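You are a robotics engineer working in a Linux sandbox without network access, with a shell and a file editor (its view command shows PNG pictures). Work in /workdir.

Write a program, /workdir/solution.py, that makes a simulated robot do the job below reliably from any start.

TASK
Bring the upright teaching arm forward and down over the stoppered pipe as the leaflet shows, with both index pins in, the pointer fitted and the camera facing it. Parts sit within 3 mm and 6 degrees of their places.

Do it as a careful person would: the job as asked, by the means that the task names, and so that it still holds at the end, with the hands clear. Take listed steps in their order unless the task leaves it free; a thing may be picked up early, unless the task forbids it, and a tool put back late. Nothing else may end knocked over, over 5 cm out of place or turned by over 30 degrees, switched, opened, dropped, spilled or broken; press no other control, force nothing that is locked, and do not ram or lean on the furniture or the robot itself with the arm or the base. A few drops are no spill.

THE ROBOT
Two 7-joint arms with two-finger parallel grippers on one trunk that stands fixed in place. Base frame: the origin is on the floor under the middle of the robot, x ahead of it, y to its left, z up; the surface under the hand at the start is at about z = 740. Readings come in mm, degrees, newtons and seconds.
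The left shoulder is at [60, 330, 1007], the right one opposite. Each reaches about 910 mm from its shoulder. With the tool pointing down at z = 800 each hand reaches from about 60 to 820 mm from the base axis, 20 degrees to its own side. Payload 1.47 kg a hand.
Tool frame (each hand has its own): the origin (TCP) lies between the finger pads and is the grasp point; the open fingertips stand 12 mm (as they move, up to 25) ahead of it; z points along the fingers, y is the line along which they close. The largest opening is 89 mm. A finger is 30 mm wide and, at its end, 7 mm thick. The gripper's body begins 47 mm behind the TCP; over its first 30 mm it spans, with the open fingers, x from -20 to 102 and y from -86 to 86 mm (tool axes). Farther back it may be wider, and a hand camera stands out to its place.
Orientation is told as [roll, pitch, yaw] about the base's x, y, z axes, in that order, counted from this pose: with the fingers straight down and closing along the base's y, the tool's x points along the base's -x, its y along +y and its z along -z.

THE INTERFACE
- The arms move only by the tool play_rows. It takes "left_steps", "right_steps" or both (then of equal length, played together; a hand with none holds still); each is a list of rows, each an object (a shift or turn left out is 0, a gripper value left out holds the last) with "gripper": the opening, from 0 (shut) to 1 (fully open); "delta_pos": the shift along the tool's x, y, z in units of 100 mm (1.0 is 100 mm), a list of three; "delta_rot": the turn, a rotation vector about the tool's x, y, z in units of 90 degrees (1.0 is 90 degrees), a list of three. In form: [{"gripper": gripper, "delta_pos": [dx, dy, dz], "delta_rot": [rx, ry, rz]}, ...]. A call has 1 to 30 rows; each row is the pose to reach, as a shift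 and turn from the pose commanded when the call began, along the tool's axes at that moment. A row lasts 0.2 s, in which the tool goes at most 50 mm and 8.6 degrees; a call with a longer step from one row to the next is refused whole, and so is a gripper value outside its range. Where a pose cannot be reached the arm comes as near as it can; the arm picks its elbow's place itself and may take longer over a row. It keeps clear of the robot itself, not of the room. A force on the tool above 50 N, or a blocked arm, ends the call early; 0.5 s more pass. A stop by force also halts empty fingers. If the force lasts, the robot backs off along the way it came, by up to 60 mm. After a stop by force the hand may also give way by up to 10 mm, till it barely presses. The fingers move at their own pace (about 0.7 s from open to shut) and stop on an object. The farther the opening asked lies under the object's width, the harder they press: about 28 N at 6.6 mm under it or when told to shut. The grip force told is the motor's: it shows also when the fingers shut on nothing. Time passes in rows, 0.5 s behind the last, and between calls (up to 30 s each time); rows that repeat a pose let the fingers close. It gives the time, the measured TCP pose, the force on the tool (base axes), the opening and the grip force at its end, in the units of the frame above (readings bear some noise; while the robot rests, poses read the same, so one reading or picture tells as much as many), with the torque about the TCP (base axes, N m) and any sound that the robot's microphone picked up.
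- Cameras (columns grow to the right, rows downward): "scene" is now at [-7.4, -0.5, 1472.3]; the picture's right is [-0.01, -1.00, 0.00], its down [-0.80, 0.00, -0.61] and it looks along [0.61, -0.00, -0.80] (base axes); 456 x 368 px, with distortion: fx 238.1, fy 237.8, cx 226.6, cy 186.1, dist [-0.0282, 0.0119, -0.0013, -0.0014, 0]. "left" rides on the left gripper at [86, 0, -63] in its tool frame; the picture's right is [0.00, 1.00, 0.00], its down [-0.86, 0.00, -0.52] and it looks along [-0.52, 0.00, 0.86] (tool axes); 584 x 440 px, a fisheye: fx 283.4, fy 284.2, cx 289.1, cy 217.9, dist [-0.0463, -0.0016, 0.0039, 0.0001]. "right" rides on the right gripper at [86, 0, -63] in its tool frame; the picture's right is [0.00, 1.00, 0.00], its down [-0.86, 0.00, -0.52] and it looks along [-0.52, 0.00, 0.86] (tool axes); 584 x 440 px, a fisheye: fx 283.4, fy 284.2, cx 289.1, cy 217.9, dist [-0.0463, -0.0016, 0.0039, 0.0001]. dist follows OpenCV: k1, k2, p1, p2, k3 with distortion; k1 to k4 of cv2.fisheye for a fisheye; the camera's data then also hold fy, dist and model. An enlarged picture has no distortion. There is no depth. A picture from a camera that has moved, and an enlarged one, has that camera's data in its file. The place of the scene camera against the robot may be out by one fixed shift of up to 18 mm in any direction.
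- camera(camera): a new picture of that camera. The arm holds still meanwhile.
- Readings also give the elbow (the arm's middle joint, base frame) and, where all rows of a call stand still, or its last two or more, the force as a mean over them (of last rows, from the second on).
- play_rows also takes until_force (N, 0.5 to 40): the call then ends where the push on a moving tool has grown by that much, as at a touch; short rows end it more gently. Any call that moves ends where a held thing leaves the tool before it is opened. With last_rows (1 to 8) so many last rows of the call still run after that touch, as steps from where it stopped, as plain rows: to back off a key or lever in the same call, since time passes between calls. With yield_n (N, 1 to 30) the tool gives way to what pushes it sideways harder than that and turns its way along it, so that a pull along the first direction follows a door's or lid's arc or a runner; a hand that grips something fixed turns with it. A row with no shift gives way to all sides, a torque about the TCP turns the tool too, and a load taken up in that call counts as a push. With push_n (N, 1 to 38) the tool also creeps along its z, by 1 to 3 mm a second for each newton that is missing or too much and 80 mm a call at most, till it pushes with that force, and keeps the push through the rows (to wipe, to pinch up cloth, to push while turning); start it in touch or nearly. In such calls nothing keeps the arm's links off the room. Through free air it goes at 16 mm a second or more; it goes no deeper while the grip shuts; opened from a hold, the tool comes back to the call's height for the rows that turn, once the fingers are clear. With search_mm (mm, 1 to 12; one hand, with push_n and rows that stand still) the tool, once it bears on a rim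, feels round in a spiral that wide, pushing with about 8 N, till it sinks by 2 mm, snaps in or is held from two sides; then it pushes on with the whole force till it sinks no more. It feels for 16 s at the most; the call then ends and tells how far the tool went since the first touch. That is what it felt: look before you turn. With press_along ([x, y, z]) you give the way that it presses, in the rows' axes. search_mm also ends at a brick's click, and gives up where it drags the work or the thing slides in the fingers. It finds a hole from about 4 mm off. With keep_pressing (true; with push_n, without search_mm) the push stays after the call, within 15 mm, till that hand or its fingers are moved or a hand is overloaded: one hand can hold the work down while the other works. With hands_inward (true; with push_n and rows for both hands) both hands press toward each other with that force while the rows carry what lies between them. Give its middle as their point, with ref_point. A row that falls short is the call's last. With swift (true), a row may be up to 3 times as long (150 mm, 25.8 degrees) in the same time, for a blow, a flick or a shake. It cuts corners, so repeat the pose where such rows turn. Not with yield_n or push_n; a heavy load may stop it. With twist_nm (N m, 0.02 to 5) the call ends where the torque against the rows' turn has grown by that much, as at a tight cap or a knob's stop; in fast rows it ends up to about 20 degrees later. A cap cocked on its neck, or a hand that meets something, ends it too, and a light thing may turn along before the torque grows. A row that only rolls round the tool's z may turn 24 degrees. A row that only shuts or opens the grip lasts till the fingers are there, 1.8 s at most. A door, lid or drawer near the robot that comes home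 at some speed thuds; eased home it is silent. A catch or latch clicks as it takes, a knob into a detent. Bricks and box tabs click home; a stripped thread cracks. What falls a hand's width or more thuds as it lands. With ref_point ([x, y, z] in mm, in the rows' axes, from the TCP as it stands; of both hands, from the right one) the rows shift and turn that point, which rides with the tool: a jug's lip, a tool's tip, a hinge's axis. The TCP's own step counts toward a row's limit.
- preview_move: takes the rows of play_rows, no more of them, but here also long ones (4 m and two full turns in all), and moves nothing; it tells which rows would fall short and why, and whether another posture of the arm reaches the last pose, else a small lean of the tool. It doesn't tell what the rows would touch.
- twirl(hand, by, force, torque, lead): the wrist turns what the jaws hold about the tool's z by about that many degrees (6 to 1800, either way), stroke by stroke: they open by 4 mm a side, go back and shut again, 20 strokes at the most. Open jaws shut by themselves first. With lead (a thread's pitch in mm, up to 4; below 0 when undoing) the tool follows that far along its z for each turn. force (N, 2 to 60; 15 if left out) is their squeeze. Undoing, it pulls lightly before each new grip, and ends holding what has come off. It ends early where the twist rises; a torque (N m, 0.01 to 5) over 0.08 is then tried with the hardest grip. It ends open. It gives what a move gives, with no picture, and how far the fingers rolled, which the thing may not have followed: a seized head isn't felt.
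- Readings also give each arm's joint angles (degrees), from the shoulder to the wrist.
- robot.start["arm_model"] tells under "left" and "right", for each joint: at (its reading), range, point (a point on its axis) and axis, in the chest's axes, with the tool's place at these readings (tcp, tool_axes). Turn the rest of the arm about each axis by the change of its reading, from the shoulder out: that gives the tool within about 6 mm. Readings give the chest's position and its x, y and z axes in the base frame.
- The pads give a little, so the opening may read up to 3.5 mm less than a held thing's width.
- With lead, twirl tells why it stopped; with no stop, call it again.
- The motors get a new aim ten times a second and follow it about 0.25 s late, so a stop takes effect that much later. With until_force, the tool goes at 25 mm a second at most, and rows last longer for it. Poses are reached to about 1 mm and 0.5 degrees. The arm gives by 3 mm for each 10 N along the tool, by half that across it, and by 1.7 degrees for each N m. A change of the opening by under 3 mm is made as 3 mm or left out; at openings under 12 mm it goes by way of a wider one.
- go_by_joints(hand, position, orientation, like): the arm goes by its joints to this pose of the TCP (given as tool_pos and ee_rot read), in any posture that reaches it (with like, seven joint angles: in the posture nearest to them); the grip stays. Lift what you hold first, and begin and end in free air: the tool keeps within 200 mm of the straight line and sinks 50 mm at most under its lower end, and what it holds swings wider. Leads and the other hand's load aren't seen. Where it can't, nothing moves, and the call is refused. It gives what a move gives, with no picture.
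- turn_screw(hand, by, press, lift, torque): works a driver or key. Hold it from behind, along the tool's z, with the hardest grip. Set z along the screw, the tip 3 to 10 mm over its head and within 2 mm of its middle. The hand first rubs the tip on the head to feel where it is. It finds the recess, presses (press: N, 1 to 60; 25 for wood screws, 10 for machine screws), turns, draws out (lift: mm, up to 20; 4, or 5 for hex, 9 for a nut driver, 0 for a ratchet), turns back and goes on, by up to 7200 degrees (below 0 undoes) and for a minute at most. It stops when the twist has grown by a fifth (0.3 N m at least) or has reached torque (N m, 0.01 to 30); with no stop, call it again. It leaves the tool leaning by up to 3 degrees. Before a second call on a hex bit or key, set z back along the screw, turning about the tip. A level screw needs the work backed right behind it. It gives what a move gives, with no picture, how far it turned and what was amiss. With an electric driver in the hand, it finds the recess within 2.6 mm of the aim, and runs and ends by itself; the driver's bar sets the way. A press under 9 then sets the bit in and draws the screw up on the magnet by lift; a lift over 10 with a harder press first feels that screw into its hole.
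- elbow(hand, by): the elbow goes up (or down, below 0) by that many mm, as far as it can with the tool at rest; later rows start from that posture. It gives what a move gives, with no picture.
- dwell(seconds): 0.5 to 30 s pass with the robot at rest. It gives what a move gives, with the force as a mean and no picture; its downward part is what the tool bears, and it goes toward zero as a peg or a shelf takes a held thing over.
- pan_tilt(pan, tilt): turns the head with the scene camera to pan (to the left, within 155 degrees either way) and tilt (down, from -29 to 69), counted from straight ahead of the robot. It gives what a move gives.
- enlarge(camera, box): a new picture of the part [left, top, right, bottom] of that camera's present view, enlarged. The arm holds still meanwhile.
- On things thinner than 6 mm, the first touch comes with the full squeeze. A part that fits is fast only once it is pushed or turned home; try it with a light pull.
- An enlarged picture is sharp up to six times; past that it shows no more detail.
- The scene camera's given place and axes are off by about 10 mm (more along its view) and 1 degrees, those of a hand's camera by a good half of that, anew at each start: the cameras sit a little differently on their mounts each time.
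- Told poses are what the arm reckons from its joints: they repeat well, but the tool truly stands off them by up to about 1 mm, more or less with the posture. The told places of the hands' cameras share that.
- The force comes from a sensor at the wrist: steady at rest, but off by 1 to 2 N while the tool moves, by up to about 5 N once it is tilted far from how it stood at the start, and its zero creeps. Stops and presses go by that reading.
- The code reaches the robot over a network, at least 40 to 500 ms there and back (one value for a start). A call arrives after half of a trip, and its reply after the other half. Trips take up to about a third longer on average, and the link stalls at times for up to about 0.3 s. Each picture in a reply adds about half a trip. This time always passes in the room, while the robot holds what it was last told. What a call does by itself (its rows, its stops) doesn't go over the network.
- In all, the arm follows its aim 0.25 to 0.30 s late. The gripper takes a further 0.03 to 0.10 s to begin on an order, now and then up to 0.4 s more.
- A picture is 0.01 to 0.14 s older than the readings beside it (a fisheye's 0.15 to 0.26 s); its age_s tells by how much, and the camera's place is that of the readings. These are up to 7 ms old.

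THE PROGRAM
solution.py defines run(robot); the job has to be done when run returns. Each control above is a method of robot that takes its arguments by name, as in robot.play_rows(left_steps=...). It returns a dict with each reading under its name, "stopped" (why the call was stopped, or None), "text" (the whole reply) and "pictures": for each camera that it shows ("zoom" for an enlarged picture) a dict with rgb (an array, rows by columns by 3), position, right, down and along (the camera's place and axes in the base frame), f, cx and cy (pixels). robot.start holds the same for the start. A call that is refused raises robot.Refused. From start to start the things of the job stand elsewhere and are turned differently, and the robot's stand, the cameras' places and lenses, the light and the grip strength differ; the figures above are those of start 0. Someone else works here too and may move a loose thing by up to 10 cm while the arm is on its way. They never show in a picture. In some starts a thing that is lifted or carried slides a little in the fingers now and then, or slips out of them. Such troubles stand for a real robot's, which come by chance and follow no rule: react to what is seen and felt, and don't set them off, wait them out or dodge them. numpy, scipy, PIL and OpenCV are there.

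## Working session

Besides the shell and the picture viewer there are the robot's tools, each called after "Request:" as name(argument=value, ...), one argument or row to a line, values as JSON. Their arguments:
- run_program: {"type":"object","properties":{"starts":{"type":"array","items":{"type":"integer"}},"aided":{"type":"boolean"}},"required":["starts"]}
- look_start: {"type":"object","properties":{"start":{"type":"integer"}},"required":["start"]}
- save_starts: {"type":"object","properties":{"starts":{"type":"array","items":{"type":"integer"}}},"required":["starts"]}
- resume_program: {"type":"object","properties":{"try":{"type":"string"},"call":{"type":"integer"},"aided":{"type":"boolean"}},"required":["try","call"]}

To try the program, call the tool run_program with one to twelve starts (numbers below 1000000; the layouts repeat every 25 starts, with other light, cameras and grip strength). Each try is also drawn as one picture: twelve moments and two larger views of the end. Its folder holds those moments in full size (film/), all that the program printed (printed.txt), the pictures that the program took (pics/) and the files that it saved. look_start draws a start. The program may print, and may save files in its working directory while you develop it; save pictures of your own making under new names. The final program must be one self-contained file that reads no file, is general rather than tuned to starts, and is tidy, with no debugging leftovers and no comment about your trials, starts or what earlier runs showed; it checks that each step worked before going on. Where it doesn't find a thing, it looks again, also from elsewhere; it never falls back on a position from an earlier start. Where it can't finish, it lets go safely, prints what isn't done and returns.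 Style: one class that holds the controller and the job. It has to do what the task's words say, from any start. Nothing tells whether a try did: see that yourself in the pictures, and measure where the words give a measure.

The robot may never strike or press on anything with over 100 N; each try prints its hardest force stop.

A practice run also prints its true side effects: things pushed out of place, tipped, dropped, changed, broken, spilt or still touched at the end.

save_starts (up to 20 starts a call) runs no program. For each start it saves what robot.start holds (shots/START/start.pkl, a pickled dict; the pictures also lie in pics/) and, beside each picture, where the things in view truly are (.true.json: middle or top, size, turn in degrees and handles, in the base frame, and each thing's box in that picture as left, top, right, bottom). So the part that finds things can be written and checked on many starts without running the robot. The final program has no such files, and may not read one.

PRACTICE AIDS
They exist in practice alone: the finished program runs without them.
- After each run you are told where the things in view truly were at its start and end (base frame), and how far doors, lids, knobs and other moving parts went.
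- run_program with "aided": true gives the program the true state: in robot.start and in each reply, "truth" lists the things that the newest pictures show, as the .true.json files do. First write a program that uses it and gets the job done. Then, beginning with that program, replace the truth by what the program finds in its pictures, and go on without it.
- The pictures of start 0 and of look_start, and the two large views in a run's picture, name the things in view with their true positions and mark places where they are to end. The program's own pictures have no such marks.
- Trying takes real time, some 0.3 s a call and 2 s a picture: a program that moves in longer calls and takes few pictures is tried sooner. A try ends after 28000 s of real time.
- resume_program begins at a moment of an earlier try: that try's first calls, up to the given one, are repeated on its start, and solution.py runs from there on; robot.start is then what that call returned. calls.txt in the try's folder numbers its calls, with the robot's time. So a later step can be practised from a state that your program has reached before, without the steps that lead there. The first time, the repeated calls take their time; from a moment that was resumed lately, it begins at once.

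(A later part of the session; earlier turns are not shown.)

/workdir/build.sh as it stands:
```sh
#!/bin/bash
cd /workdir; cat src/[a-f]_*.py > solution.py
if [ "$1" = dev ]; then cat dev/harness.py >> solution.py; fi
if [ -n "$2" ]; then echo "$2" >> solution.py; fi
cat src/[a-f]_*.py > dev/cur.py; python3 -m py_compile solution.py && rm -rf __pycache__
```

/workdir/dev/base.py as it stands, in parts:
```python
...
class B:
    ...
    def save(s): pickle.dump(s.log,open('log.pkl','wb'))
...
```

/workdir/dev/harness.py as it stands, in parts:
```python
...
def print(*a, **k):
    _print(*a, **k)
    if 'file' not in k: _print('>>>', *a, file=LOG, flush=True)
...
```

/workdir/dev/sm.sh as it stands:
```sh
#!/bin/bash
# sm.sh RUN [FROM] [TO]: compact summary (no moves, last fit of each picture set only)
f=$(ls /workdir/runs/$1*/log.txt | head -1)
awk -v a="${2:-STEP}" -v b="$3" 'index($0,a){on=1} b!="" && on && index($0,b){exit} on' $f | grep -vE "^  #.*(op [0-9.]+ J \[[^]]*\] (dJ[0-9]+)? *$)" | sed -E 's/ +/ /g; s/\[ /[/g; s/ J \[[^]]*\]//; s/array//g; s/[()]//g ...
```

```bash
cd /workdir && ls runs/055_start275 | head; dev/sm.sh 055_start275 "STEP install ('camera'" "" 220 | head -80; grep -n "STEP" runs/055_start275/log.txt | tail -5
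```

```text
calls.txt
dev.pkl
film
film.png
log.txt
pics
printed.txt
solution.py
237:STEP true_up call 228
244:STEP install pointer call 239
276:STEP true_up call 264
282:STEP install camera call 272
407:STEP true_up 1.5 call 355
```

View /workdir/runs/055_start275/film.png

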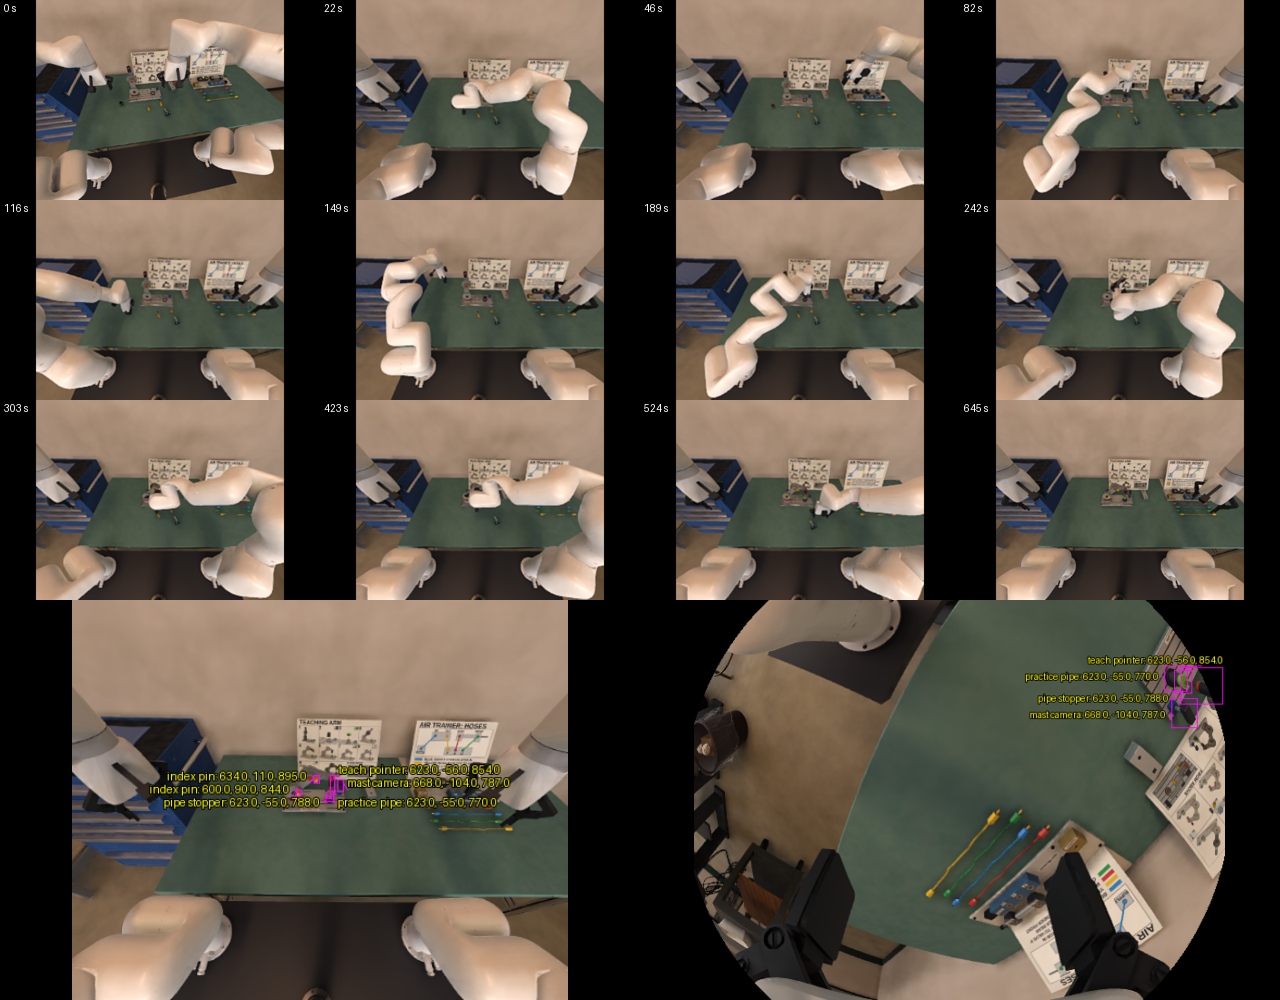

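```bash
cd /workdir && dev/sm.sh 055_start275 "STEP install camera" "STEP true_up 1.5" 220 | head -70; sed -n 282,312p runs/055_start275/log.txt | cut -c1-250
```

```text
STEP install camera call 272
 pick camera 'left' [-0.3 1  0 ] -40 -12 0 0 0 np.float6458 1.8s
 fit76 examine [281] ['camera' [-1.7 -1.8 -0.1 -0.1 -0.1 6.7]] share [42.5 0 0 0 0 ]
 examine camera share 0.73 pics [281] [400.8 -145.4 751.4] tilt 90 [-0.9 -0.4] TRUE [[401 -145 752] -157 90]
>>> The fingers missed the camera.
 study camera [377.8 -155.2 751.5]
 fit80 examine [297 302 306] ['camera' [0 0 0 0 0 0]] share [0 0 0 0 0]
 examine camera share 0.00 pics [297 302 306] [400.8 -145.4 751.4] tilt 90 [-0.9 -0.4] TRUE [[359 -108 752] -158 90]
 survey [296 301 305] cam0.74[337 -119 752]/90 TRUE [[623 -56 854] -78 0]
 pick camera 'left' [-0.5 0.9 0 ] -20 0 0 0 0 np.float6470.00000000000001 1.7s
 fit96 examine [312] ['camera' [-1.2 0.3 0  0  0.1 -4.6]] share [45.7 0 0 0 0 ]
 examine camera share 0.84 pics [312] [358.4 -108.5 751.5] tilt 90 [-0.9 -0.4] TRUE [[359 -108 752] -158 90]
 fit98 sight [324] ['camera' [0  0  0  0  0  0.1]] share [93.1 0 0 0 0 ]
 #326 t575 pl l 14 {uf2.5} [433.1 6.6 808.4] [0 70 60] F [0 0 0.2] op 48 TOUCH12
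 put down camera [422.9 -10.5 800.6] tilt 0
 pick camera 'right' [-0.9 0.5 0 ] 0 0 0 0 0 np.float6470 0.4s
 fit106 examine [337] ['camera' [-0.6 0.1 0  0  -0.2 -0.4]] share [44.9 0 0 0 0 ]
 examine camera share 0.56 pics [337] [422.8 -9.9 775.6] tilt 0 [0 0] TRUE [[423 -10 775] -120 0]
 fit108 sight [346] ['camera' [-0.6 -0.4 0.6 -0.3 1.9 0 ]] kit [0 0.1 0.1] [40.3 69.3 70.4] share [95.4 79.6 0 0 0 ]
 fit110 sight [348] ['camera' [-0.2 0  0.2 0.2 -1.6 0.2]] kit [-0.1 0 0 ] [40.3 69.3 70.4] share [95.1 82.5 0 0 0 ]
 fit111 inspect [355] ['camera' [0.1 0.4 -2.7 -1.3 0.3 0 ]] kit [0.2 -0.6 0.1] [40.2 69.2 70.3] share [82.5 86.3 0 0 57.1]
 inspect camera [0.1 2.1 -2.5] [0.3 1.3] TRUE [[668 -104 787] -90 0] [40.3 69.2 70.4]
STEP install camera call 272
  pick camera ('left', (array([-0.3,  1. , -0. ]), -40, -12, (0, 0, 0)), np.float64(58.0)) 1.8s
  #273 t478 go r 0  [ 495.6 -322.1 1082.2] [ -4. -38. -46.] F [-0.1 -0.6  0.7] op 88.7 J [25, -21, -6, 128, -42, 66, -99] dJ1  
  #274 t480 go r 0  [ 279.8 -399.4 1129.5] [ -0.   0. -60.] F [ 0.3 -0.2  0.1] op 88.7 J [2, -47, -10, 127, -8, 99, -126] dJ0  
  #276 t484 go l 0  [ 454.   193.3 1057.8] [  8. -22.  44.] F [-0.2 -0.4 -0.2] op 34.7 J [41, -12, -8, 117, -26, 79, -96] dJ2  
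  #277 t486 go l 0  [ 325.2 -161.8  890.8] [  0. -40.  15.] F [ 0.1 -0.5  0.2] op 34.7 J [80, 23, -6, 106, -45, 60, -64] dJ3  
  #278 t488 go l 0  [ 344.9 -163.   890.7] [  0. -40.  15.] F [-0.4 -0.4 -0.3] op 34.7 J [79, 24, -6, 105, -45, 59, -66] dJ3  
  #279 t489 go l 0  [ 344.3 -163.5  825.2] [  0. -40.  15.] F [ 0.2 -0.6  0.3] op 34.7 J [78, 30, -7, 106, -48, 53, -59] dJ3  
  #280 t491 pl l 1  [ 344.6 -162.9  825.5] [  0. -40.  15.] F [ 0.  -0.7 -0.1] op 58.0 J [78, 30, -7, 106, -48, 53, -59]   
  fit61 examine [281] ['camera', array([ 3.1,  1. , -0.1, -0.1,  0. , -6.8])] share [70.7  0.   0.   0.   0. ]
  fit62 examine [281] ['camera', array([ 3.1,  1. , -0.1, -0.1,  0. ,  3.2])] share [71.6  0.   0.   0.   0. ]
  fit63 examine [281] ['camera', array([  3.1,   1. ,  -0.1,  -0.1,  -0. , -16.7])] share [71.6  0.   0.   0.   0. ]
  fit64 examine [281] ['camera', array([ 2.9,  0.9, -0.1, -0. , -0.1, -7.8])] share [45.5  0.   0.   0.   0. ]
  fit65 examine [281] ['camera', array([ 3.9,  0.3, -0. ,  0.1,  0.1, -5.6])] share [40.2  0.   0.   0.   0. ]
  fit66 examine [281] ['camera', array([3.9, 0.3, 0. , 0. , 0. , 3.5])] share [36.1  0.   0.   0.   0. ]
  fit67 examine [281] ['camera', array([  3.4,   1.8,   0. ,  -0. ,  -0. , -17.1])] share [37.8  0.   0.   0.   0. ]
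  fit68 examine [281] ['camera', array([ 4.4,  1.4,  0. , -0. , -0. ,  1. ])] share [12.5  0.   0.   0.   0. ]
  fit69 examine [281] ['camera', array([ 2.3,  0.9, -0. , -0.1, -0.1, -7.3])] share [41.4  0.   0.   0.   0. ]
  fit70 examine [281] ['camera', array([ 2.2,  1. , -0. , -0. , -0. ,  3.2])] share [40.7  0.   0.   0.   0. ]
  fit71 examine [281] ['camera', array([  2.3,   0.8,  -0. ,  -0.1,  -0. , -16.8])] share [42.1  0.   0.   0.   0. ]
  fit72 examine [281] ['camera', array([ 2.3,  0.9, -0. , -0.1, -0.1, -7.3])] share [32.8  0.   0.   0.   0. ]
  fit73 examine [281] ['camera', array([-1.4, -1.8, -0.1, -0.1,  0. ,  8.1])] share [71.6  0.   0.   0.   0. ]
  fit74 examine [281] ['camera', array([-1.5, -1.8, -0.1, -0.1,  0.1, 18.1])] share [73.3  0.   0.   0.   0. ]
  fit75 examine [281] ['camera', array([-1.4, -1.8, -0.1, -0.1,  0. , -1.8])] share [70.7  0.   0.   0.   0. ]
  fit76 examine [281] ['camera', array([-1.7, -1.8, -0.1, -0.1, -0.1,  6.7])] share [42.5  0.   0.   0.   0. ]
  examine camera share 0.73 pics [281] [ 400.8 -145.4  751.4] tilt 90 [-0.9 -0.4] TRUE [([401.0, -145.0, 752.0], -157.0, 90)]
  #282 t494 pl l 3  [ 355.8 -164.2  809.5] [  0. -40.  23.] F [-0.1 -0.4 -0.1] op 58.0 J [78, 36, -7, 100, -44, 58, -57]   
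  #283 t497 pl l 13 {'until_force': 6} [ 383.  -152.7  774.7] [  0. -40.  23.] F [-0.3 -0.4  0. ] op 58.0 J [75, 40, -8, 100, -46, 53, -56]   
  #284 t499 pl l 1  [ 382.8 -152.9  774.8] [  0. -40.  23.] F [-0.3 -0.4 -0.1] op 52.7 J [75, 40, -8, 100, -46, 53, -56]   
  #285 t500 pl l 1  [ 382.8 -152.9  774.8] [  0. -40.  23.] F [-0.4 -0.5 -0.1] op 0.0 J [75, 40, -8, 100, -46, 53, -56]   
  #286 t501 pl l 1  [ 382.8 -152.9  774.8] [  0. -40.  23.] F [-0.3 -0.5  0.1] op 58.0 J [75, 40, -8, 100, -46, 53, -56]   
```

```bash
cd /workdir && ./build.sh && cat src/*.py | awk 'length>110' | wc -l; python3 -m pyflakes solution.py 2>&1 | head; grep -nE "open\(|pickle|truth|print\(" solution.py; tail -5 solution.py; cp solution.py dev/final_candidate_v8.py
```

```text
0
python3.13: No module named pyflakes
1191:        def in_the_open(middle):
1196:                if score > 0.2 and self.possible(kind, place) and in_the_open(middle_of(kind, place))]
1437:            print(f'The fingers missed the {kind}.')
1663:        print(f'The {name} is not in its seat as it should be.')
1850:                print(f'Trying again: {trouble}.')
1870:            print('The teaching arm is set up.')
1872:            print(f'Giving up: {trouble}. Not done: {", ".join(step[0] for step in steps)}.')
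1882:            print(f'The hand could not be taken clear: {trouble}.')
            print(f'The hand could not be taken clear: {trouble}.')


def run(robot):
    TeachingArmJob(robot).work()
```

Request:
run_program(
  starts=[17,18,19,20,21],
)

```text
start 17: the program ran to its end; ended at 506 s after 342 calls; force stops 0; side effects: none; picture: runs/056_start17/film.png
truly, at the start (base frame, mm): index pin middle [441.0, 56.0, 748.0], turned -111.0 degrees; index pin middle [454.0, -9.0, 748.0], turned -86.0 degrees; practice pipe middle [588.0, 278.0, 758.0], turned -85.0 degrees; pipe stopper middle [548.0, 362.0, 748.0], turned 20.0 degrees; mast camera middle [584.0, -282.0, 752.0], turned 12.0 degrees; teach pointer middle [437.0, -97.0, 797.0], turned -125.0 degrees; teaching wrist middle [627.0, 160.0, 1039.0], turned to -0.0 degrees (shut -10.0, open 95.0); teaching forearm middle [657.0, 160.0, 973.0], turned to -0.0 degrees (shut -10.0, open 95.0); teaching upper arm middle [628.0, 160.0, 896.0], turned to -0.0 degrees (shut -10.0, open 55.0); tool holder middle [465.0, -117.0, 754.0], turned -125.0 degrees
truly, at the end (base frame, mm): index pin middle [601.0, 140.0, 845.0], turned -90.0 degrees; index pin middle [634.0, 61.0, 895.0], turned -90.0 degrees; practice pipe middle [622.0, -5.0, 770.0], turned -89.0 degrees; pipe stopper middle [622.0, -5.0, 788.0], turned 34.0 degrees; mast camera middle [668.0, -54.0, 787.0], turned -90.0 degrees; teach pointer middle [623.0, -5.0, 853.0], turned -123.0 degrees; yellow hose plug middle [468.0, -509.0, 747.0], turned 90.0 degrees
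truly, parts that move: teaching wrist turns from -10 (shut) to 95 (open) degrees: -0 at the start, -0.3 to 70.1 on the way, 70.1 at the end; teaching forearm turns from -10 (shut) to 95 (open) degrees: -0 at the start, -0 to 70.2 on the way, 70.2 at the end; teaching upper arm turns from -10 (shut) to 55 (open) degrees: -0 at the start, -0 to 40.2 on the way, 40.2 at the end
The teaching arm is set up.

start 18: the program ran to its end; ended at 504 s after 339 calls; force stops 0; side effects: none; picture: runs/056_start18/film.png
truly, at the start (base frame, mm): index pin middle [495.0, 75.0, 748.0], turned -78.0 degrees; index pin middle [458.0, 11.0, 748.0], turned -55.0 degrees; practice pipe middle [557.0, 297.0, 758.0], turned -24.0 degrees; pipe stopper middle [496.0, -50.0, 748.0], turned -172.0 degrees; mast camera middle [638.0, -330.0, 752.0], turned 63.0 degrees; teach pointer middle [477.0, -266.0, 797.0], turned -105.0 degrees; teaching wrist middle [627.0, 60.0, 1039.0], turned to -0.0 degrees (shut -10.0, open 95.0); teaching forearm middle [657.0, 60.0, 973.0], turned to -0.0 degrees (shut -10.0, open 95.0); teaching upper arm middle [628.0, 60.0, 896.0], turned to -0.0 degrees (shut -10.0, open 55.0); tool holder middle [509.0, -275.0, 754.0], turned -105.0 degrees
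truly, at the end (base frame, mm): index pin middle [600.0, 41.0, 845.0], turned -90.0 degrees; index pin middle [634.0, -40.0, 895.0], turned -90.0 degrees; practice pipe middle [623.0, -106.0, 770.0], turned -23.0 degrees; pipe stopper middle [623.0, -106.0, 788.0], turned 129.0 degrees; mast camera middle [668.0, -154.0, 787.0], turned -90.0 degrees; teach pointer middle [623.0, -105.0, 853.0], turned -105.0 degrees
truly, parts that move: teaching wrist turns from -10 (shut) to 95 (open) degrees: -0 at the start, -0 to 70.6 on the way, 70.6 at the end; teaching forearm turns from -10 (shut) to 95 (open) degrees: -0 at the start, -0 to 69.3 on the way, 69.3 at the end; teaching upper arm turns from -10 (shut) to 55 (open) degrees: -0 at the start, -0 to 40.5 on the way, 40.5 at the end
The teaching arm is set up.

start 19: the program ran to its end; ended at 547 s after 338 calls; force stops 0; side effects: none; picture: runs/056_start19/film.png
truly, at the start (base frame, mm): index pin middle [498.0, 64.0, 748.0], turned -116.0 degrees; index pin middle [455.0, 130.0, 748.0], turned -78.0 degrees; practice pipe middle [504.0, 190.0, 758.0], turned 120.0 degrees; pipe stopper middle [501.0, 262.0, 748.0], turned 153.0 degrees; mast camera middle [563.0, -235.0, 775.0], turned -134.0 degrees; teach pointer middle [520.0, -137.0, 797.0], turned -87.0 degrees; teaching wrist middle [627.0, 160.0, 1039.0], turned to -0.0 degrees (shut -10.0, open 95.0); teaching forearm middle [657.0, 160.0, 973.0], turned to -0.0 degrees (shut -10.0, open 95.0); teaching upper arm middle [628.0, 160.0, 896.0], turned to -0.0 degrees (shut -10.0, open 55.0); tool holder middle [554.0, -136.0, 754.0], turned -87.0 degrees
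truly, at the end (base frame, mm): index pin middle [634.0, 60.0, 895.0], turned -90.0 degrees; index pin middle [601.0, 140.0, 845.0], turned -90.0 degrees; practice pipe middle [623.0, -4.0, 770.0], turned 136.0 degrees; pipe stopper middle [623.0, -4.0, 788.0], turned 154.0 degrees; mast camera middle [668.0, -54.0, 787.0], turned -89.0 degrees; teach pointer middle [623.0, -6.0, 853.0], turned -98.0 degrees; yellow hose plug middle [468.0, -509.0, 747.0], turned 90.0 degrees
truly, parts that move: teaching wrist turns from -10 (shut) to 95 (open) degrees: -0 at the start, -0 to 70.5 on the way, 69.9 at the end; teaching forearm turns from -10 (shut) to 95 (open) degrees: -0 at the start, -0 to 69.9 on the way, 69.9 at the end; teaching upper arm turns from -10 (shut) to 55 (open) degrees: -0 at the start, -0 to 42 on the way, 40.3 at the end
The fingers missed the stopper.
The teaching arm is set up.

start 20: the program ran to its end; ended at 536 s after 318 calls; force stops 0; side effects: none; picture: runs/056_start20/film.png
truly, at the start (base frame, mm): index pin middle [474.0, 98.0, 748.0], turned -99.0 degrees; index pin middle [466.0, 16.0, 748.0], turned -83.0 degrees; practice pipe middle [599.0, 270.0, 758.0], turned 41.0 degrees; pipe stopper middle [411.0, 169.0, 748.0], turned -60.0 degrees; mast camera middle [525.0, -248.0, 752.0], turned -69.0 degrees; teach pointer middle [600.0, -155.0, 797.0], turned -87.0 degrees; teaching wrist middle [627.0, 160.0, 1039.0], turned to -0.0 degrees (shut -10.0, open 95.0); teaching forearm middle [657.0, 160.0, 973.0], turned to -0.0 degrees (shut -10.0, open 95.0); teaching upper arm middle [628.0, 160.0, 896.0], turned to -0.0 degrees (shut -10.0, open 55.0); tool holder middle [633.0, -153.0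, 754.0], turned -87.0 degrees; green hose plug middle [510.0, -485.0, 747.0], turned 90.0 degrees
truly, at the end (base frame, mm): index pin middle [601.0, 140.0, 845.0], turned -90.0 degrees; index pin middle [634.0, 61.0, 895.0], turned -90.0 degrees; practice pipe middle [624.0, -5.0, 770.0], turned 54.0 degrees; pipe stopper middle [625.0, -5.0, 788.0], turned -60.0 degrees; mast camera middle [668.0, -54.0, 787.0], turned -90.0 degrees; teach pointer middle [623.0, -5.0, 854.0], turned -84.0 degrees; yellow hose plug middle [468.0, -509.0, 747.0], turned 90.0 degrees
truly, parts that move: teaching wrist turns from -10 (shut) to 95 (open) degrees: -0 at the start, -0 to 71 on the way, 71 at the end; teaching forearm turns from -10 (shut) to 95 (open) degrees: -0 at the start, -0 to 69.3 on the way, 69.1 at the end; teaching upper arm turns from -10 (shut) to 55 (open) degrees: -0 at the start, -0 to 40.3 on the way, 40.3 at the end
The teaching arm is set up.

start 21: the program ran to its end; ended at 662 s after 398 calls; force stops 0; side effects: none; picture: runs/056_start21/film.png
truly, at the start (base frame, mm): index pin middle [492.0, -37.0, 748.0], turned -68.0 degrees; index pin middle [487.0, -92.0, 748.0], turned -112.0 degrees; practice pipe middle [509.0, 112.0, 758.0], turned 39.0 degrees; pipe stopper middle [500.0, 19.0, 748.0], turned -163.0 degrees; mast camera middle [401.0, 29.0, 752.0], turned -19.0 degrees; teach pointer middle [665.0, -310.0, 797.0], turned -71.0 degrees; teaching wrist middle [627.0, 60.0, 1039.0], turned to -0.0 degrees (shut -10.0, open 95.0); teaching forearm middle [657.0, 60.0, 973.0], turned to -0.0 degrees (shut -10.0, open 95.0); teaching upper arm middle [628.0, 60.0, 896.0], turned to -0.0 degrees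 (shut -10.0, open 55.0)
truly, at the end (base frame, mm): index pin middle [601.0, 40.0, 845.0], turned -90.0 degrees; index pin middle [634.0, -39.0, 896.0], turned -90.0 degrees; practice pipe middle [623.0, -105.0, 770.0], turned -21.0 degrees; pipe stopper middle [623.0, -105.0, 788.0], turned 136.0 degrees; mast camera middle [668.0, -154.0, 787.0], turned -89.0 degrees; teach pointer middle [623.0, -105.0, 853.0], turned -76.0 degrees
truly, parts that move: teaching wrist turns from -10 (shut) to 95 (open) degrees: -0 at the start, -0.1 to 70.6 on the way, 70.6 at the end; teaching forearm turns from -10 (shut) to 95 (open) degrees: -0 at the start, -0 to 71 on the way, 70.3 at the end; teaching upper arm turns from -10 (shut) to 55 (open) degrees: -0 at the start, -0 to 41.7 on the way, 39.9 at the end
The teaching arm is set up.
```

Request:
run_program(
  starts=[22,23,24,5007,5011],
)

```text
start 22: the program ran to its end; ended at 513 s after 323 calls; force stops 0; side effects: none; picture: runs/057_start22/film.png
truly, at the start (base frame, mm): index pin middle [432.0, 63.0, 748.0], turned -59.0 degrees; index pin middle [493.0, 10.0, 748.0], turned -90.0 degrees; practice pipe middle [615.0, 298.0, 758.0], turned -164.0 degrees; pipe stopper middle [477.0, 128.0, 748.0], turned 69.0 degrees; mast camera middle [449.0, -216.0, 752.0], turned 147.0 degrees; teach pointer middle [443.0, -84.0, 797.0], turned -55.0 degrees; teaching wrist middle [627.0, 160.0, 1039.0], turned to -0.0 degrees (shut -10.0, open 95.0); teaching forearm middle [657.0, 160.0, 973.0], turned to -0.0 degrees (shut -10.0, open 95.0); teaching upper arm middle [628.0, 160.0, 896.0], turned to -0.0 degrees (shut -10.0, open 55.0); tool holder middle [471.0, -65.0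, 754.0], turned -55.0 degrees
truly, at the end (base frame, mm): index pin middle [601.0, 141.0, 845.0], turned -90.0 degrees; index pin middle [634.0, 61.0, 896.0], turned -90.0 degrees; practice pipe middle [623.0, -4.0, 770.0], turned -162.0 degrees; pipe stopper middle [623.0, -3.0, 788.0], turned 69.0 degrees; mast camera middle [668.0, -55.0, 787.0], turned -90.0 degrees; teach pointer middle [623.0, -5.0, 853.0], turned -57.0 degrees; yellow hose plug middle [468.0, -509.0, 747.0], turned 90.0 degrees
truly, parts that move: teaching wrist turns from -10 (shut) to 95 (open) degrees: -0 at the start, -0.1 to 70.2 on the way, 70.2 at the end; teaching forearm turns from -10 (shut) to 95 (open) degrees: -0 at the start, -0 to 70.1 on the way, 70.1 at the end; teaching upper arm turns from -10 (shut) to 55 (open) degrees: -0 at the start, -0.1 to 40 on the way, 40 at the end
The teaching arm is set up.

start 23: the program ran to its end; ended at 703 s after 412 calls; force stops 0; side effects: none; picture: runs/057_start23/film.png
truly, at the start (base frame, mm): index pin middle [457.0, 107.0, 748.0], turned -91.0 degrees; index pin middle [438.0, 7.0, 748.0], turned -61.0 degrees; practice pipe middle [528.0, 367.0, 758.0], turned 132.0 degrees; pipe stopper middle [713.0, 21.0, 748.0], turned 71.0 degrees; mast camera middle [573.0, -267.0, 764.0], turned 45.0 degrees; teach pointer middle [445.0, -124.0, 797.0], turned -114.0 degrees; teaching wrist middle [627.0, 110.0, 1039.0], turned to -0.0 degrees (shut -10.0, open 95.0); teaching forearm middle [657.0, 110.0, 973.0], turned to -0.0 degrees (shut -10.0, open 95.0); teaching upper arm middle [628.0, 110.0, 896.0], turned to -0.0 degrees (shut -10.0, open 55.0); tool holder middle [476.0, -138.0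, 754.0], turned -114.0 degrees; arm leaflet middle [850.0, -85.0, 873.0], turned -91.0 degrees
truly, at the end (base frame, mm): index pin middle [601.0, 90.0, 845.0], turned -91.0 degrees; index pin middle [634.0, 11.0, 895.0], turned -90.0 degrees; practice pipe middle [623.0, -56.0, 770.0], turned 130.0 degrees; pipe stopper middle [623.0, -56.0, 788.0], turned 38.0 degrees; mast camera middle [668.0, -105.0, 787.0], turned -90.0 degrees; teach pointer middle [623.0, -55.0, 853.0], turned -116.0 degrees
truly, parts that move: teaching wrist turns from -10 (shut) to 95 (open) degrees: -0 at the start, -0.5 to 70.4 on the way, 70.4 at the end; teaching forearm turns from -10 (shut) to 95 (open) degrees: -0 at the start, -0 to 70.2 on the way, 70.1 at the end; teaching upper arm turns from -10 (shut) to 55 (open) degrees: -0 at the start, -0 to 40.1 on the way, 40.1 at the end
The teaching arm is set up.

start 24: the program ran to its end; ended at 503 s after 311 calls; force stops 0; side effects: none; picture: runs/057_start24/film.png
truly, at the start (base frame, mm): index pin middle [462.0, 39.0, 748.0], turned -112.0 degrees; index pin middle [628.0, -221.0, 748.0], turned -103.0 degrees; practice pipe middle [373.0, 122.0, 758.0], turned 40.0 degrees; pipe stopper middle [639.0, 319.0, 748.0], turned -10.0 degrees; mast camera middle [545.0, -162.0, 775.0], turned -133.0 degrees; teach pointer middle [520.0, -279.0, 797.0], turned -96.0 degrees; teaching wrist middle [627.0, 60.0, 1039.0], turned to -0.0 degrees (shut -10.0, open 95.0); teaching forearm middle [657.0, 60.0, 973.0], turned to -0.0 degrees (shut -10.0, open 95.0); teaching upper arm middle [628.0, 60.0, 896.0], turned to -0.0 degrees (shut -10.0, open 55.0); tool holder middle [553.0, -283.0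, 754.0], turned -96.0 degrees
truly, at the end (base frame, mm): index pin middle [601.0, 40.0, 845.0], turned -90.0 degrees; index pin middle [634.0, -39.0, 896.0], turned -90.0 degrees; practice pipe middle [623.0, -104.0, 770.0], turned 55.0 degrees; pipe stopper middle [623.0, -104.0, 788.0], turned -70.0 degrees; mast camera middle [668.0, -154.0, 787.0], turned -90.0 degrees; teach pointer middle [623.0, -104.0, 853.0], turned -93.0 degrees
truly, parts that move: teaching wrist turns from -10 (shut) to 95 (open) degrees: -0 at the start, -0 to 69.9 on the way, 69.9 at the end; teaching forearm turns from -10 (shut) to 95 (open) degrees: -0 at the start, -0 to 70.3 on the way, 70.3 at the end; teaching upper arm turns from -10 (shut) to 55 (open) degrees: -0 at the start, -0.1 to 39.9 on the way, 39.9 at the end
The teaching arm is set up.

start 5007: the program ran to its end; ended at 480 s after 330 calls; force stops 0; side effects: none; picture: runs/057_start5007/film.png
truly, at the start (base frame, mm): index pin middle [528.0, 136.0, 748.0], turned -59.0 degrees; index pin middle [483.0, -80.0, 748.0], turned -83.0 degrees; practice pipe middle [440.0, 122.0, 758.0], turned 102.0 degrees; pipe stopper middle [475.0, -27.0, 748.0], turned 42.0 degrees; mast camera middle [465.0, -204.0, 752.0], turned -68.0 degrees; teach pointer middle [543.0, -249.0, 797.0], turned -94.0 degrees; teaching wrist middle [627.0, 60.0, 1039.0], turned to -0.0 degrees (shut -10.0, open 95.0); teaching forearm middle [657.0, 60.0, 973.0], turned to -0.0 degrees (shut -10.0, open 95.0); teaching upper arm middle [628.0, 60.0, 896.0], turned to -0.0 degrees (shut -10.0, open 55.0); tool holder middle [577.0, -252.0, 754.0], turned -94.0 degrees
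truly, at the end (base frame, mm): index pin middle [600.0, 41.0, 844.0], turned -90.0 degrees; index pin middle [634.0, -39.0, 895.0], turned -90.0 degrees; practice pipe middle [623.0, -105.0, 770.0], turned 47.0 degrees; pipe stopper middle [623.0, -105.0, 788.0], turned 42.0 degrees; mast camera middle [668.0, -154.0, 787.0], turned -90.0 degrees; teach pointer middle [623.0, -105.0, 853.0], turned -102.0 degrees
truly, parts that move: teaching wrist turns from -10 (shut) to 95 (open) degrees: -0 at the start, -0 to 70.6 on the way, 70.4 at the end; teaching forearm turns from -10 (shut) to 95 (open) degrees: -0 at the start, -0 to 69.7 on the way, 69.7 at the end; teaching upper arm turns from -10 (shut) to 55 (open) degrees: -0 at the start, -0 to 41.1 on the way, 40.4 at the end
The teaching arm is set up.

start 5011: the program ran to its end; ended at 805 s after 414 calls; force stops 0; side effects: none; picture: runs/057_start5011/film.png
truly, at the start (base frame, mm): index pin middle [565.0, 245.0, 748.0], turned -76.0 degrees; index pin middle [475.0, 96.0, 748.0], turned -97.0 degrees; practice pipe middle [425.0, 275.0, 758.0], turned -34.0 degrees; pipe stopper middle [687.0, 410.0, 748.0], turned 34.0 degrees; mast camera middle [403.0, -139.0, 775.0], turned -131.0 degrees; teach pointer middle [561.0, -174.0, 797.0], turned -128.0 degrees; teaching wrist middle [627.0, 160.0, 1039.0], turned to -0.0 degrees (shut -10.0, open 95.0); tool holder middle [587.0, -194.0, 754.0], turned -128.0 degrees; teaching forearm middle [657.0, 160.0, 973.0], turned to -0.0 degrees (shut -10.0, open 95.0); teaching upper arm middle [628.0, 160.0, 896.0], turned to -0.0 degrees (shut -10.0, open 55.0)
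truly, at the end (base frame, mm): index pin middle [601.0, 141.0, 845.0], turned -91.0 degrees; index pin middle [634.0, 61.0, 895.0], turned -90.0 degrees; practice pipe middle [624.0, -5.0, 770.0], turned 76.0 degrees; pipe stopper middle [624.0, -5.0, 788.0], turned 43.0 degrees; mast camera middle [668.0, -54.0, 787.0], turned -90.0 degrees; teach pointer middle [623.0, -4.0, 852.0], turned -124.0 degrees; yellow hose plug middle [468.0, -509.0, 747.0], turned 90.0 degrees
truly, parts that move: teaching wrist turns from -10 (shut) to 95 (open) degrees: -0 at the start, -0 to 70.7 on the way, 70.6 at the end; teaching forearm turns from -10 (shut) to 95 (open) degrees: -0 at the start, -0 to 70.6 on the way, 70.6 at the end; teaching upper arm turns from -10 (shut) to 55 (open) degrees: -0 at the start, -0 to 40.5 on the way, 40.1 at the end
The fingers missed the pipe.
Trying again: the camera slipped out of the fingers.
The camera is not in its seat as it should be.
The teaching arm is set up.
```

View /workdir/runs/056_start21/film.png

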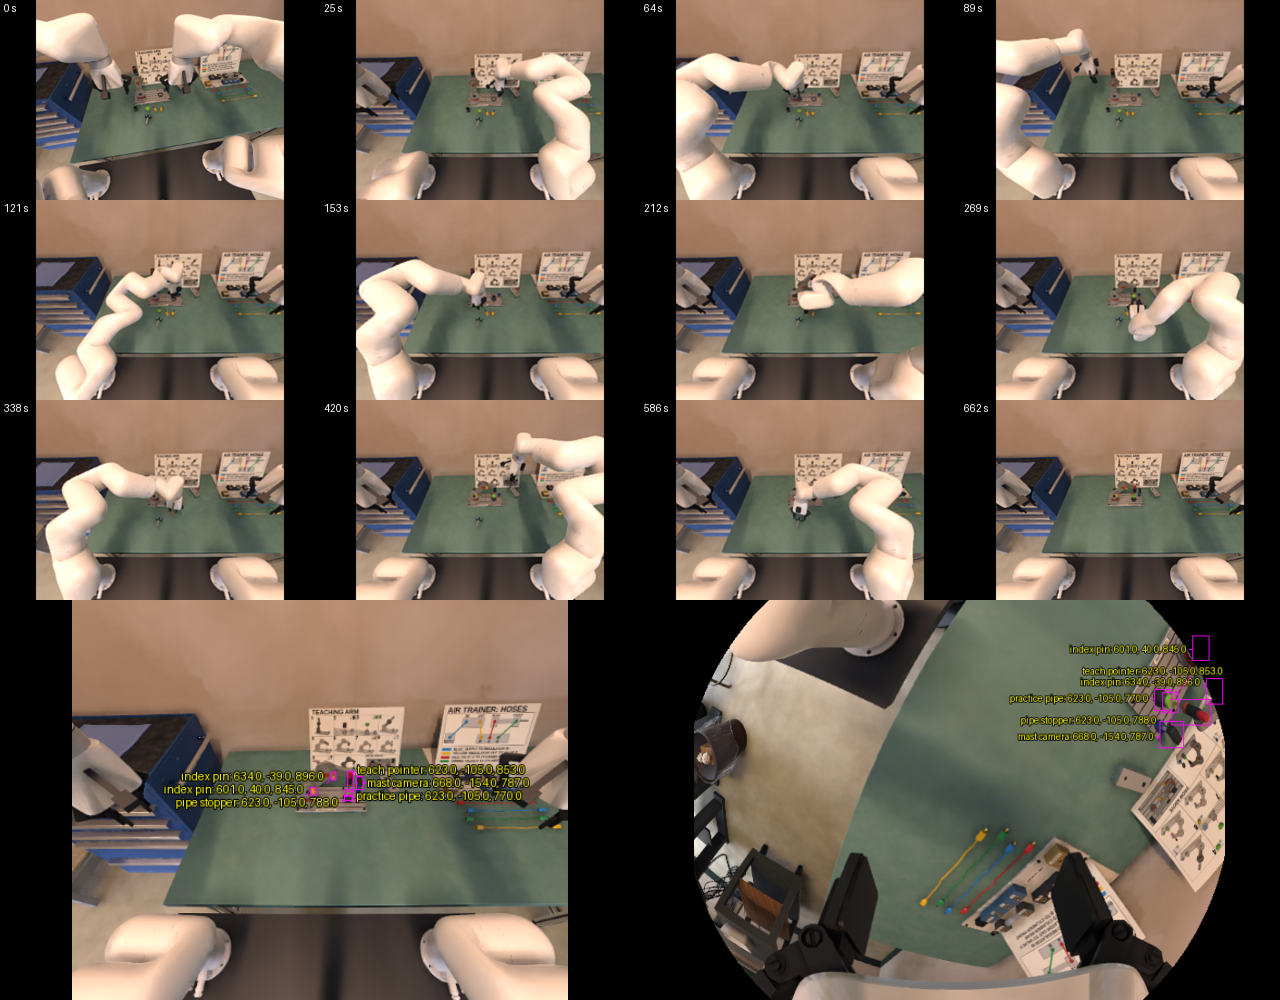

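View /workdir/runs/056_start19/film.png

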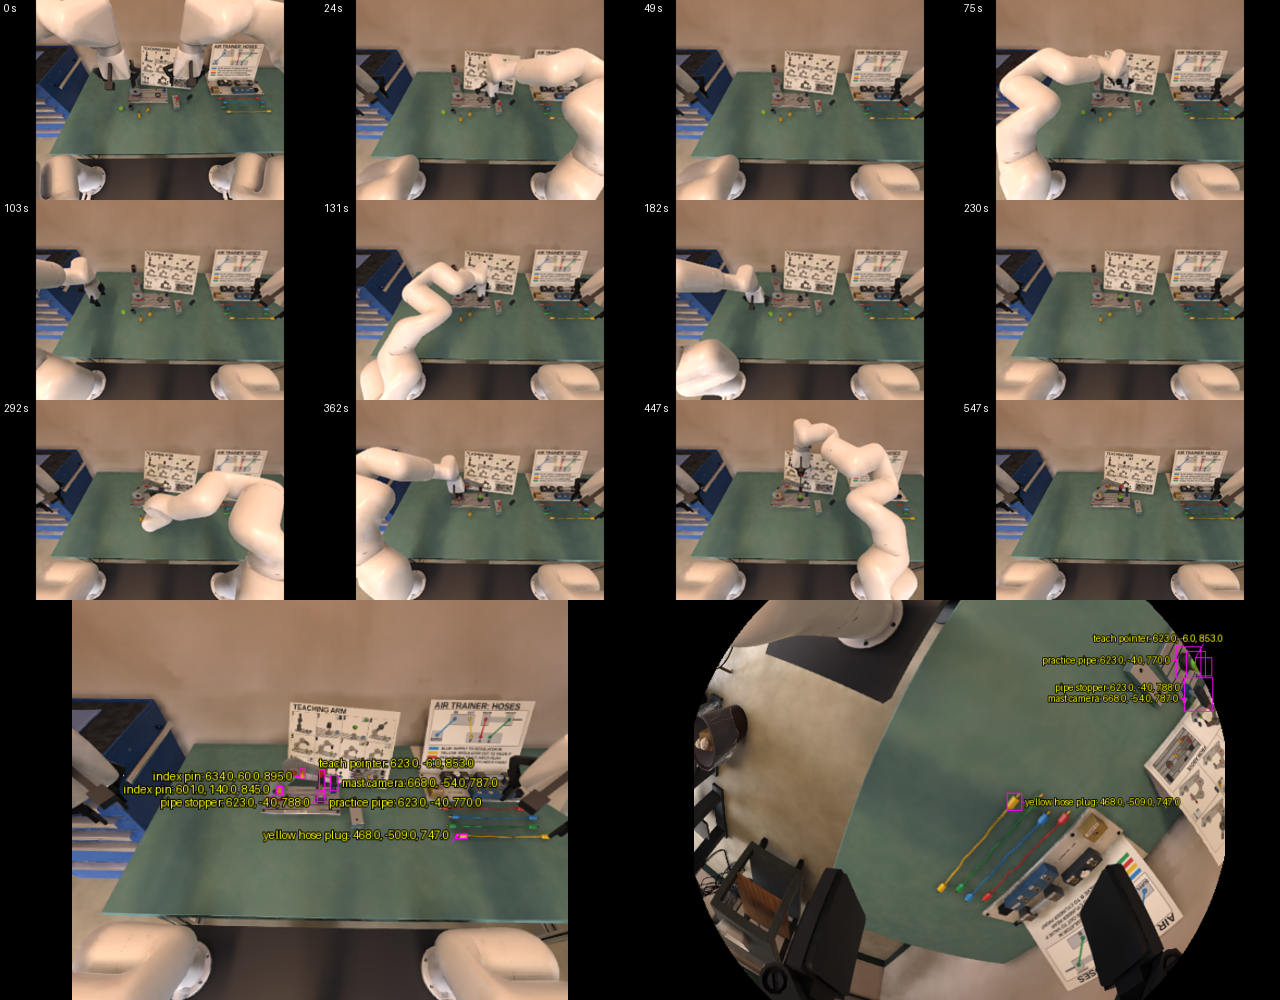

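```bash
cd /workdir && for d in runs/056_start* runs/057_start*; do echo "$d $(cmp -s $d/solution.py solution.py && echo same || echo DIFF) thuds:$(grep -ci thud $d/calls.txt)"; done; head -3 runs/057_start5011/calls.txt | cut -c1-250; grep -niE "thud|left the|leaves|slip|blocked" runs/05[67]_start*/calls.txt | cut -c1-260 | head -20; ls runs/057_start5011/pics | grep png | tail -22 | tr '\n' ' '
```

```text
runs/056_start17 same thuds:0
runs/056_start18 same thuds:0
runs/056_start19 same thuds:0
runs/056_start20 same thuds:0
runs/056_start21 same thuds:0
runs/057_start22 same thuds:0
runs/057_start23 same thuds:0
runs/057_start24 same thuds:0
runs/057_start5007 same thuds:0
runs/057_start5011 same thuds:0
1 2.7 s go_by_joints
2 4.9 s go_by_joints
3 6.5 s pan_tilt
356_zoom.png 361_zoom.png 366_right.png 367_zoom.png 368_zoom.png 369_zoom.png 373_zoom.png 382_zoom.png 387_zoom.png 391_right.png 396_zoom.png 406_zoom.png 415_zoom.png 426_zoom.png 435_zoom.png 444_zoom.png 446_zoom.png 453_zoom.png 459_right.png 460_zoom.png 461_zoom.png 462_zoom.png 
```

View /workdir/runs/057_start5011/film.png

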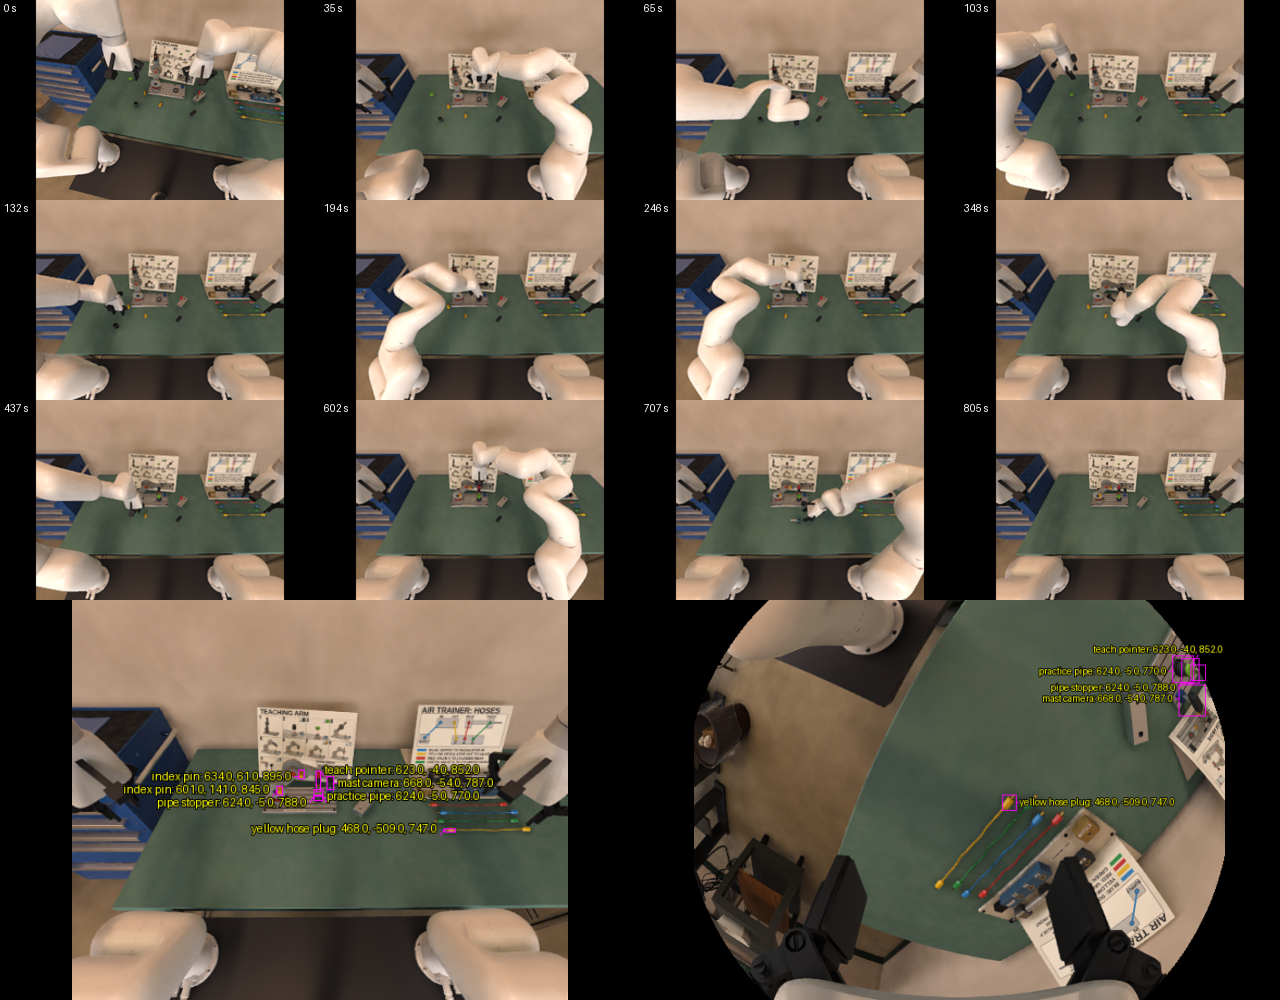

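```bash
cd /workdir && python3 - <<'X'
from PIL import Image, ImageDraw
import glob,os
fs=sorted(glob.glob('runs/057_start5011/pics/*.png'))
fs=[f for f in fs if 369<=int(os.path.basename(f)[:3])<=459]
W,H=320,260
m=Image.new('RGB',(W*4,H*((len(fs)+3)//4)))
for i,f in enumerate(fs):
    im=Image.open(f).convert('RGB');im.thumbnail((W,H));ImageDraw.Draw(im).text((4,4),os.path.basename(f),fill=(255,255,0));m.paste(im,(i%4*W,i//4*H))
m.save('m.png');print(len(fs))
X
sed -n 325,414p runs/057_start5011/calls.txt | tr '\n' ';' | cut -c1-2500
```

```text
14
325 624.6 s go_by_joints;326 626.1 s play_rows;327 626.6 s enlarge;328 629.3 s play_rows;329 632.9 s play_rows;330 634.3 s play_rows;331 636.2 s play_rows;332 638.8 s play_rows;333 640.8 s go_by_joints;334 642.6 s go_by_joints;335 643.1 s enlarge;336 646.3 s go_by_joints;337 650.4 s go_by_joints;338 653.8 s go_by_joints;339 655.6 s play_rows;340 656.1 s enlarge;341 658.4 s go_by_joints;342 660.5 s go_by_joints;343 662.0 s dwell;344 662.6 s camera;345 667.3 s go_by_joints;346 669.6 s go_by_joints;347 671.8 s play_rows;348 672.2 s enlarge;349 674.2 s play_rows;350 677.8 s play_rows;351 679.2 s play_rows;352 681.1 s play_rows;353 683.7 s play_rows;354 685.9 s go_by_joints;355 687.8 s go_by_joints;356 690.8 s go_by_joints;357 692.3 s dwell;358 692.8 s enlarge;359 694.9 s play_rows;360 698.0 s play_rows;361 699.3 s play_rows;362 700.7 s play_rows;363 703.2 s play_rows;364 707.3 s go_by_joints;365 709.0 s play_rows;366 709.5 s enlarge;367 713.4 s play_rows;368 717.0 s play_rows;369 718.5 s play_rows;370 720.4 s play_rows;371 723.0 s play_rows;372 724.6 s go_by_joints;373 727.4 s go_by_joints;374 729.5 s go_by_joints;375 730.8 s go_by_joints;376 732.3 s dwell;377 732.8 s enlarge;378 735.2 s play_rows;379 738.3 s play_rows;380 740.0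 s play_rows;381 741.5 s play_rows;382 744.2 s play_rows;383 748.5 s go_by_joints;384 749.7 s play_rows;385 750.1 s enlarge;386 752.9 s play_rows;387 756.4 s play_rows;388 757.8 s play_rows;389 759.7 s play_rows;390 762.3 s play_rows;391 764.0 s go_by_joints;392 766.0 s go_by_joints;393 767.5 s dwell;394 768.0 s enlarge;395 770.1 s play_rows;396 770.6 s enlarge;397 772.5 s play_rows;398 774.7 s play_rows;399 778.6 s play_rows;400 780.1 s play_rows;401 781.9 s play_rows;402 783.6 s play_rows;403 784.1 s enlarge;404 787.1 s go_by_joints;405 790.6 s go_by_joints;406 793.5 s go_by_joints;407 795.0 s play_rows;408 795.7 s camera;409 796.3 s enlarge;410 797.0 s enlarge;411 797.7 s enlarge;412 801.0 s go_by_joints;413 803.7 s go_by_joints;414 805.2 s dwell;
```

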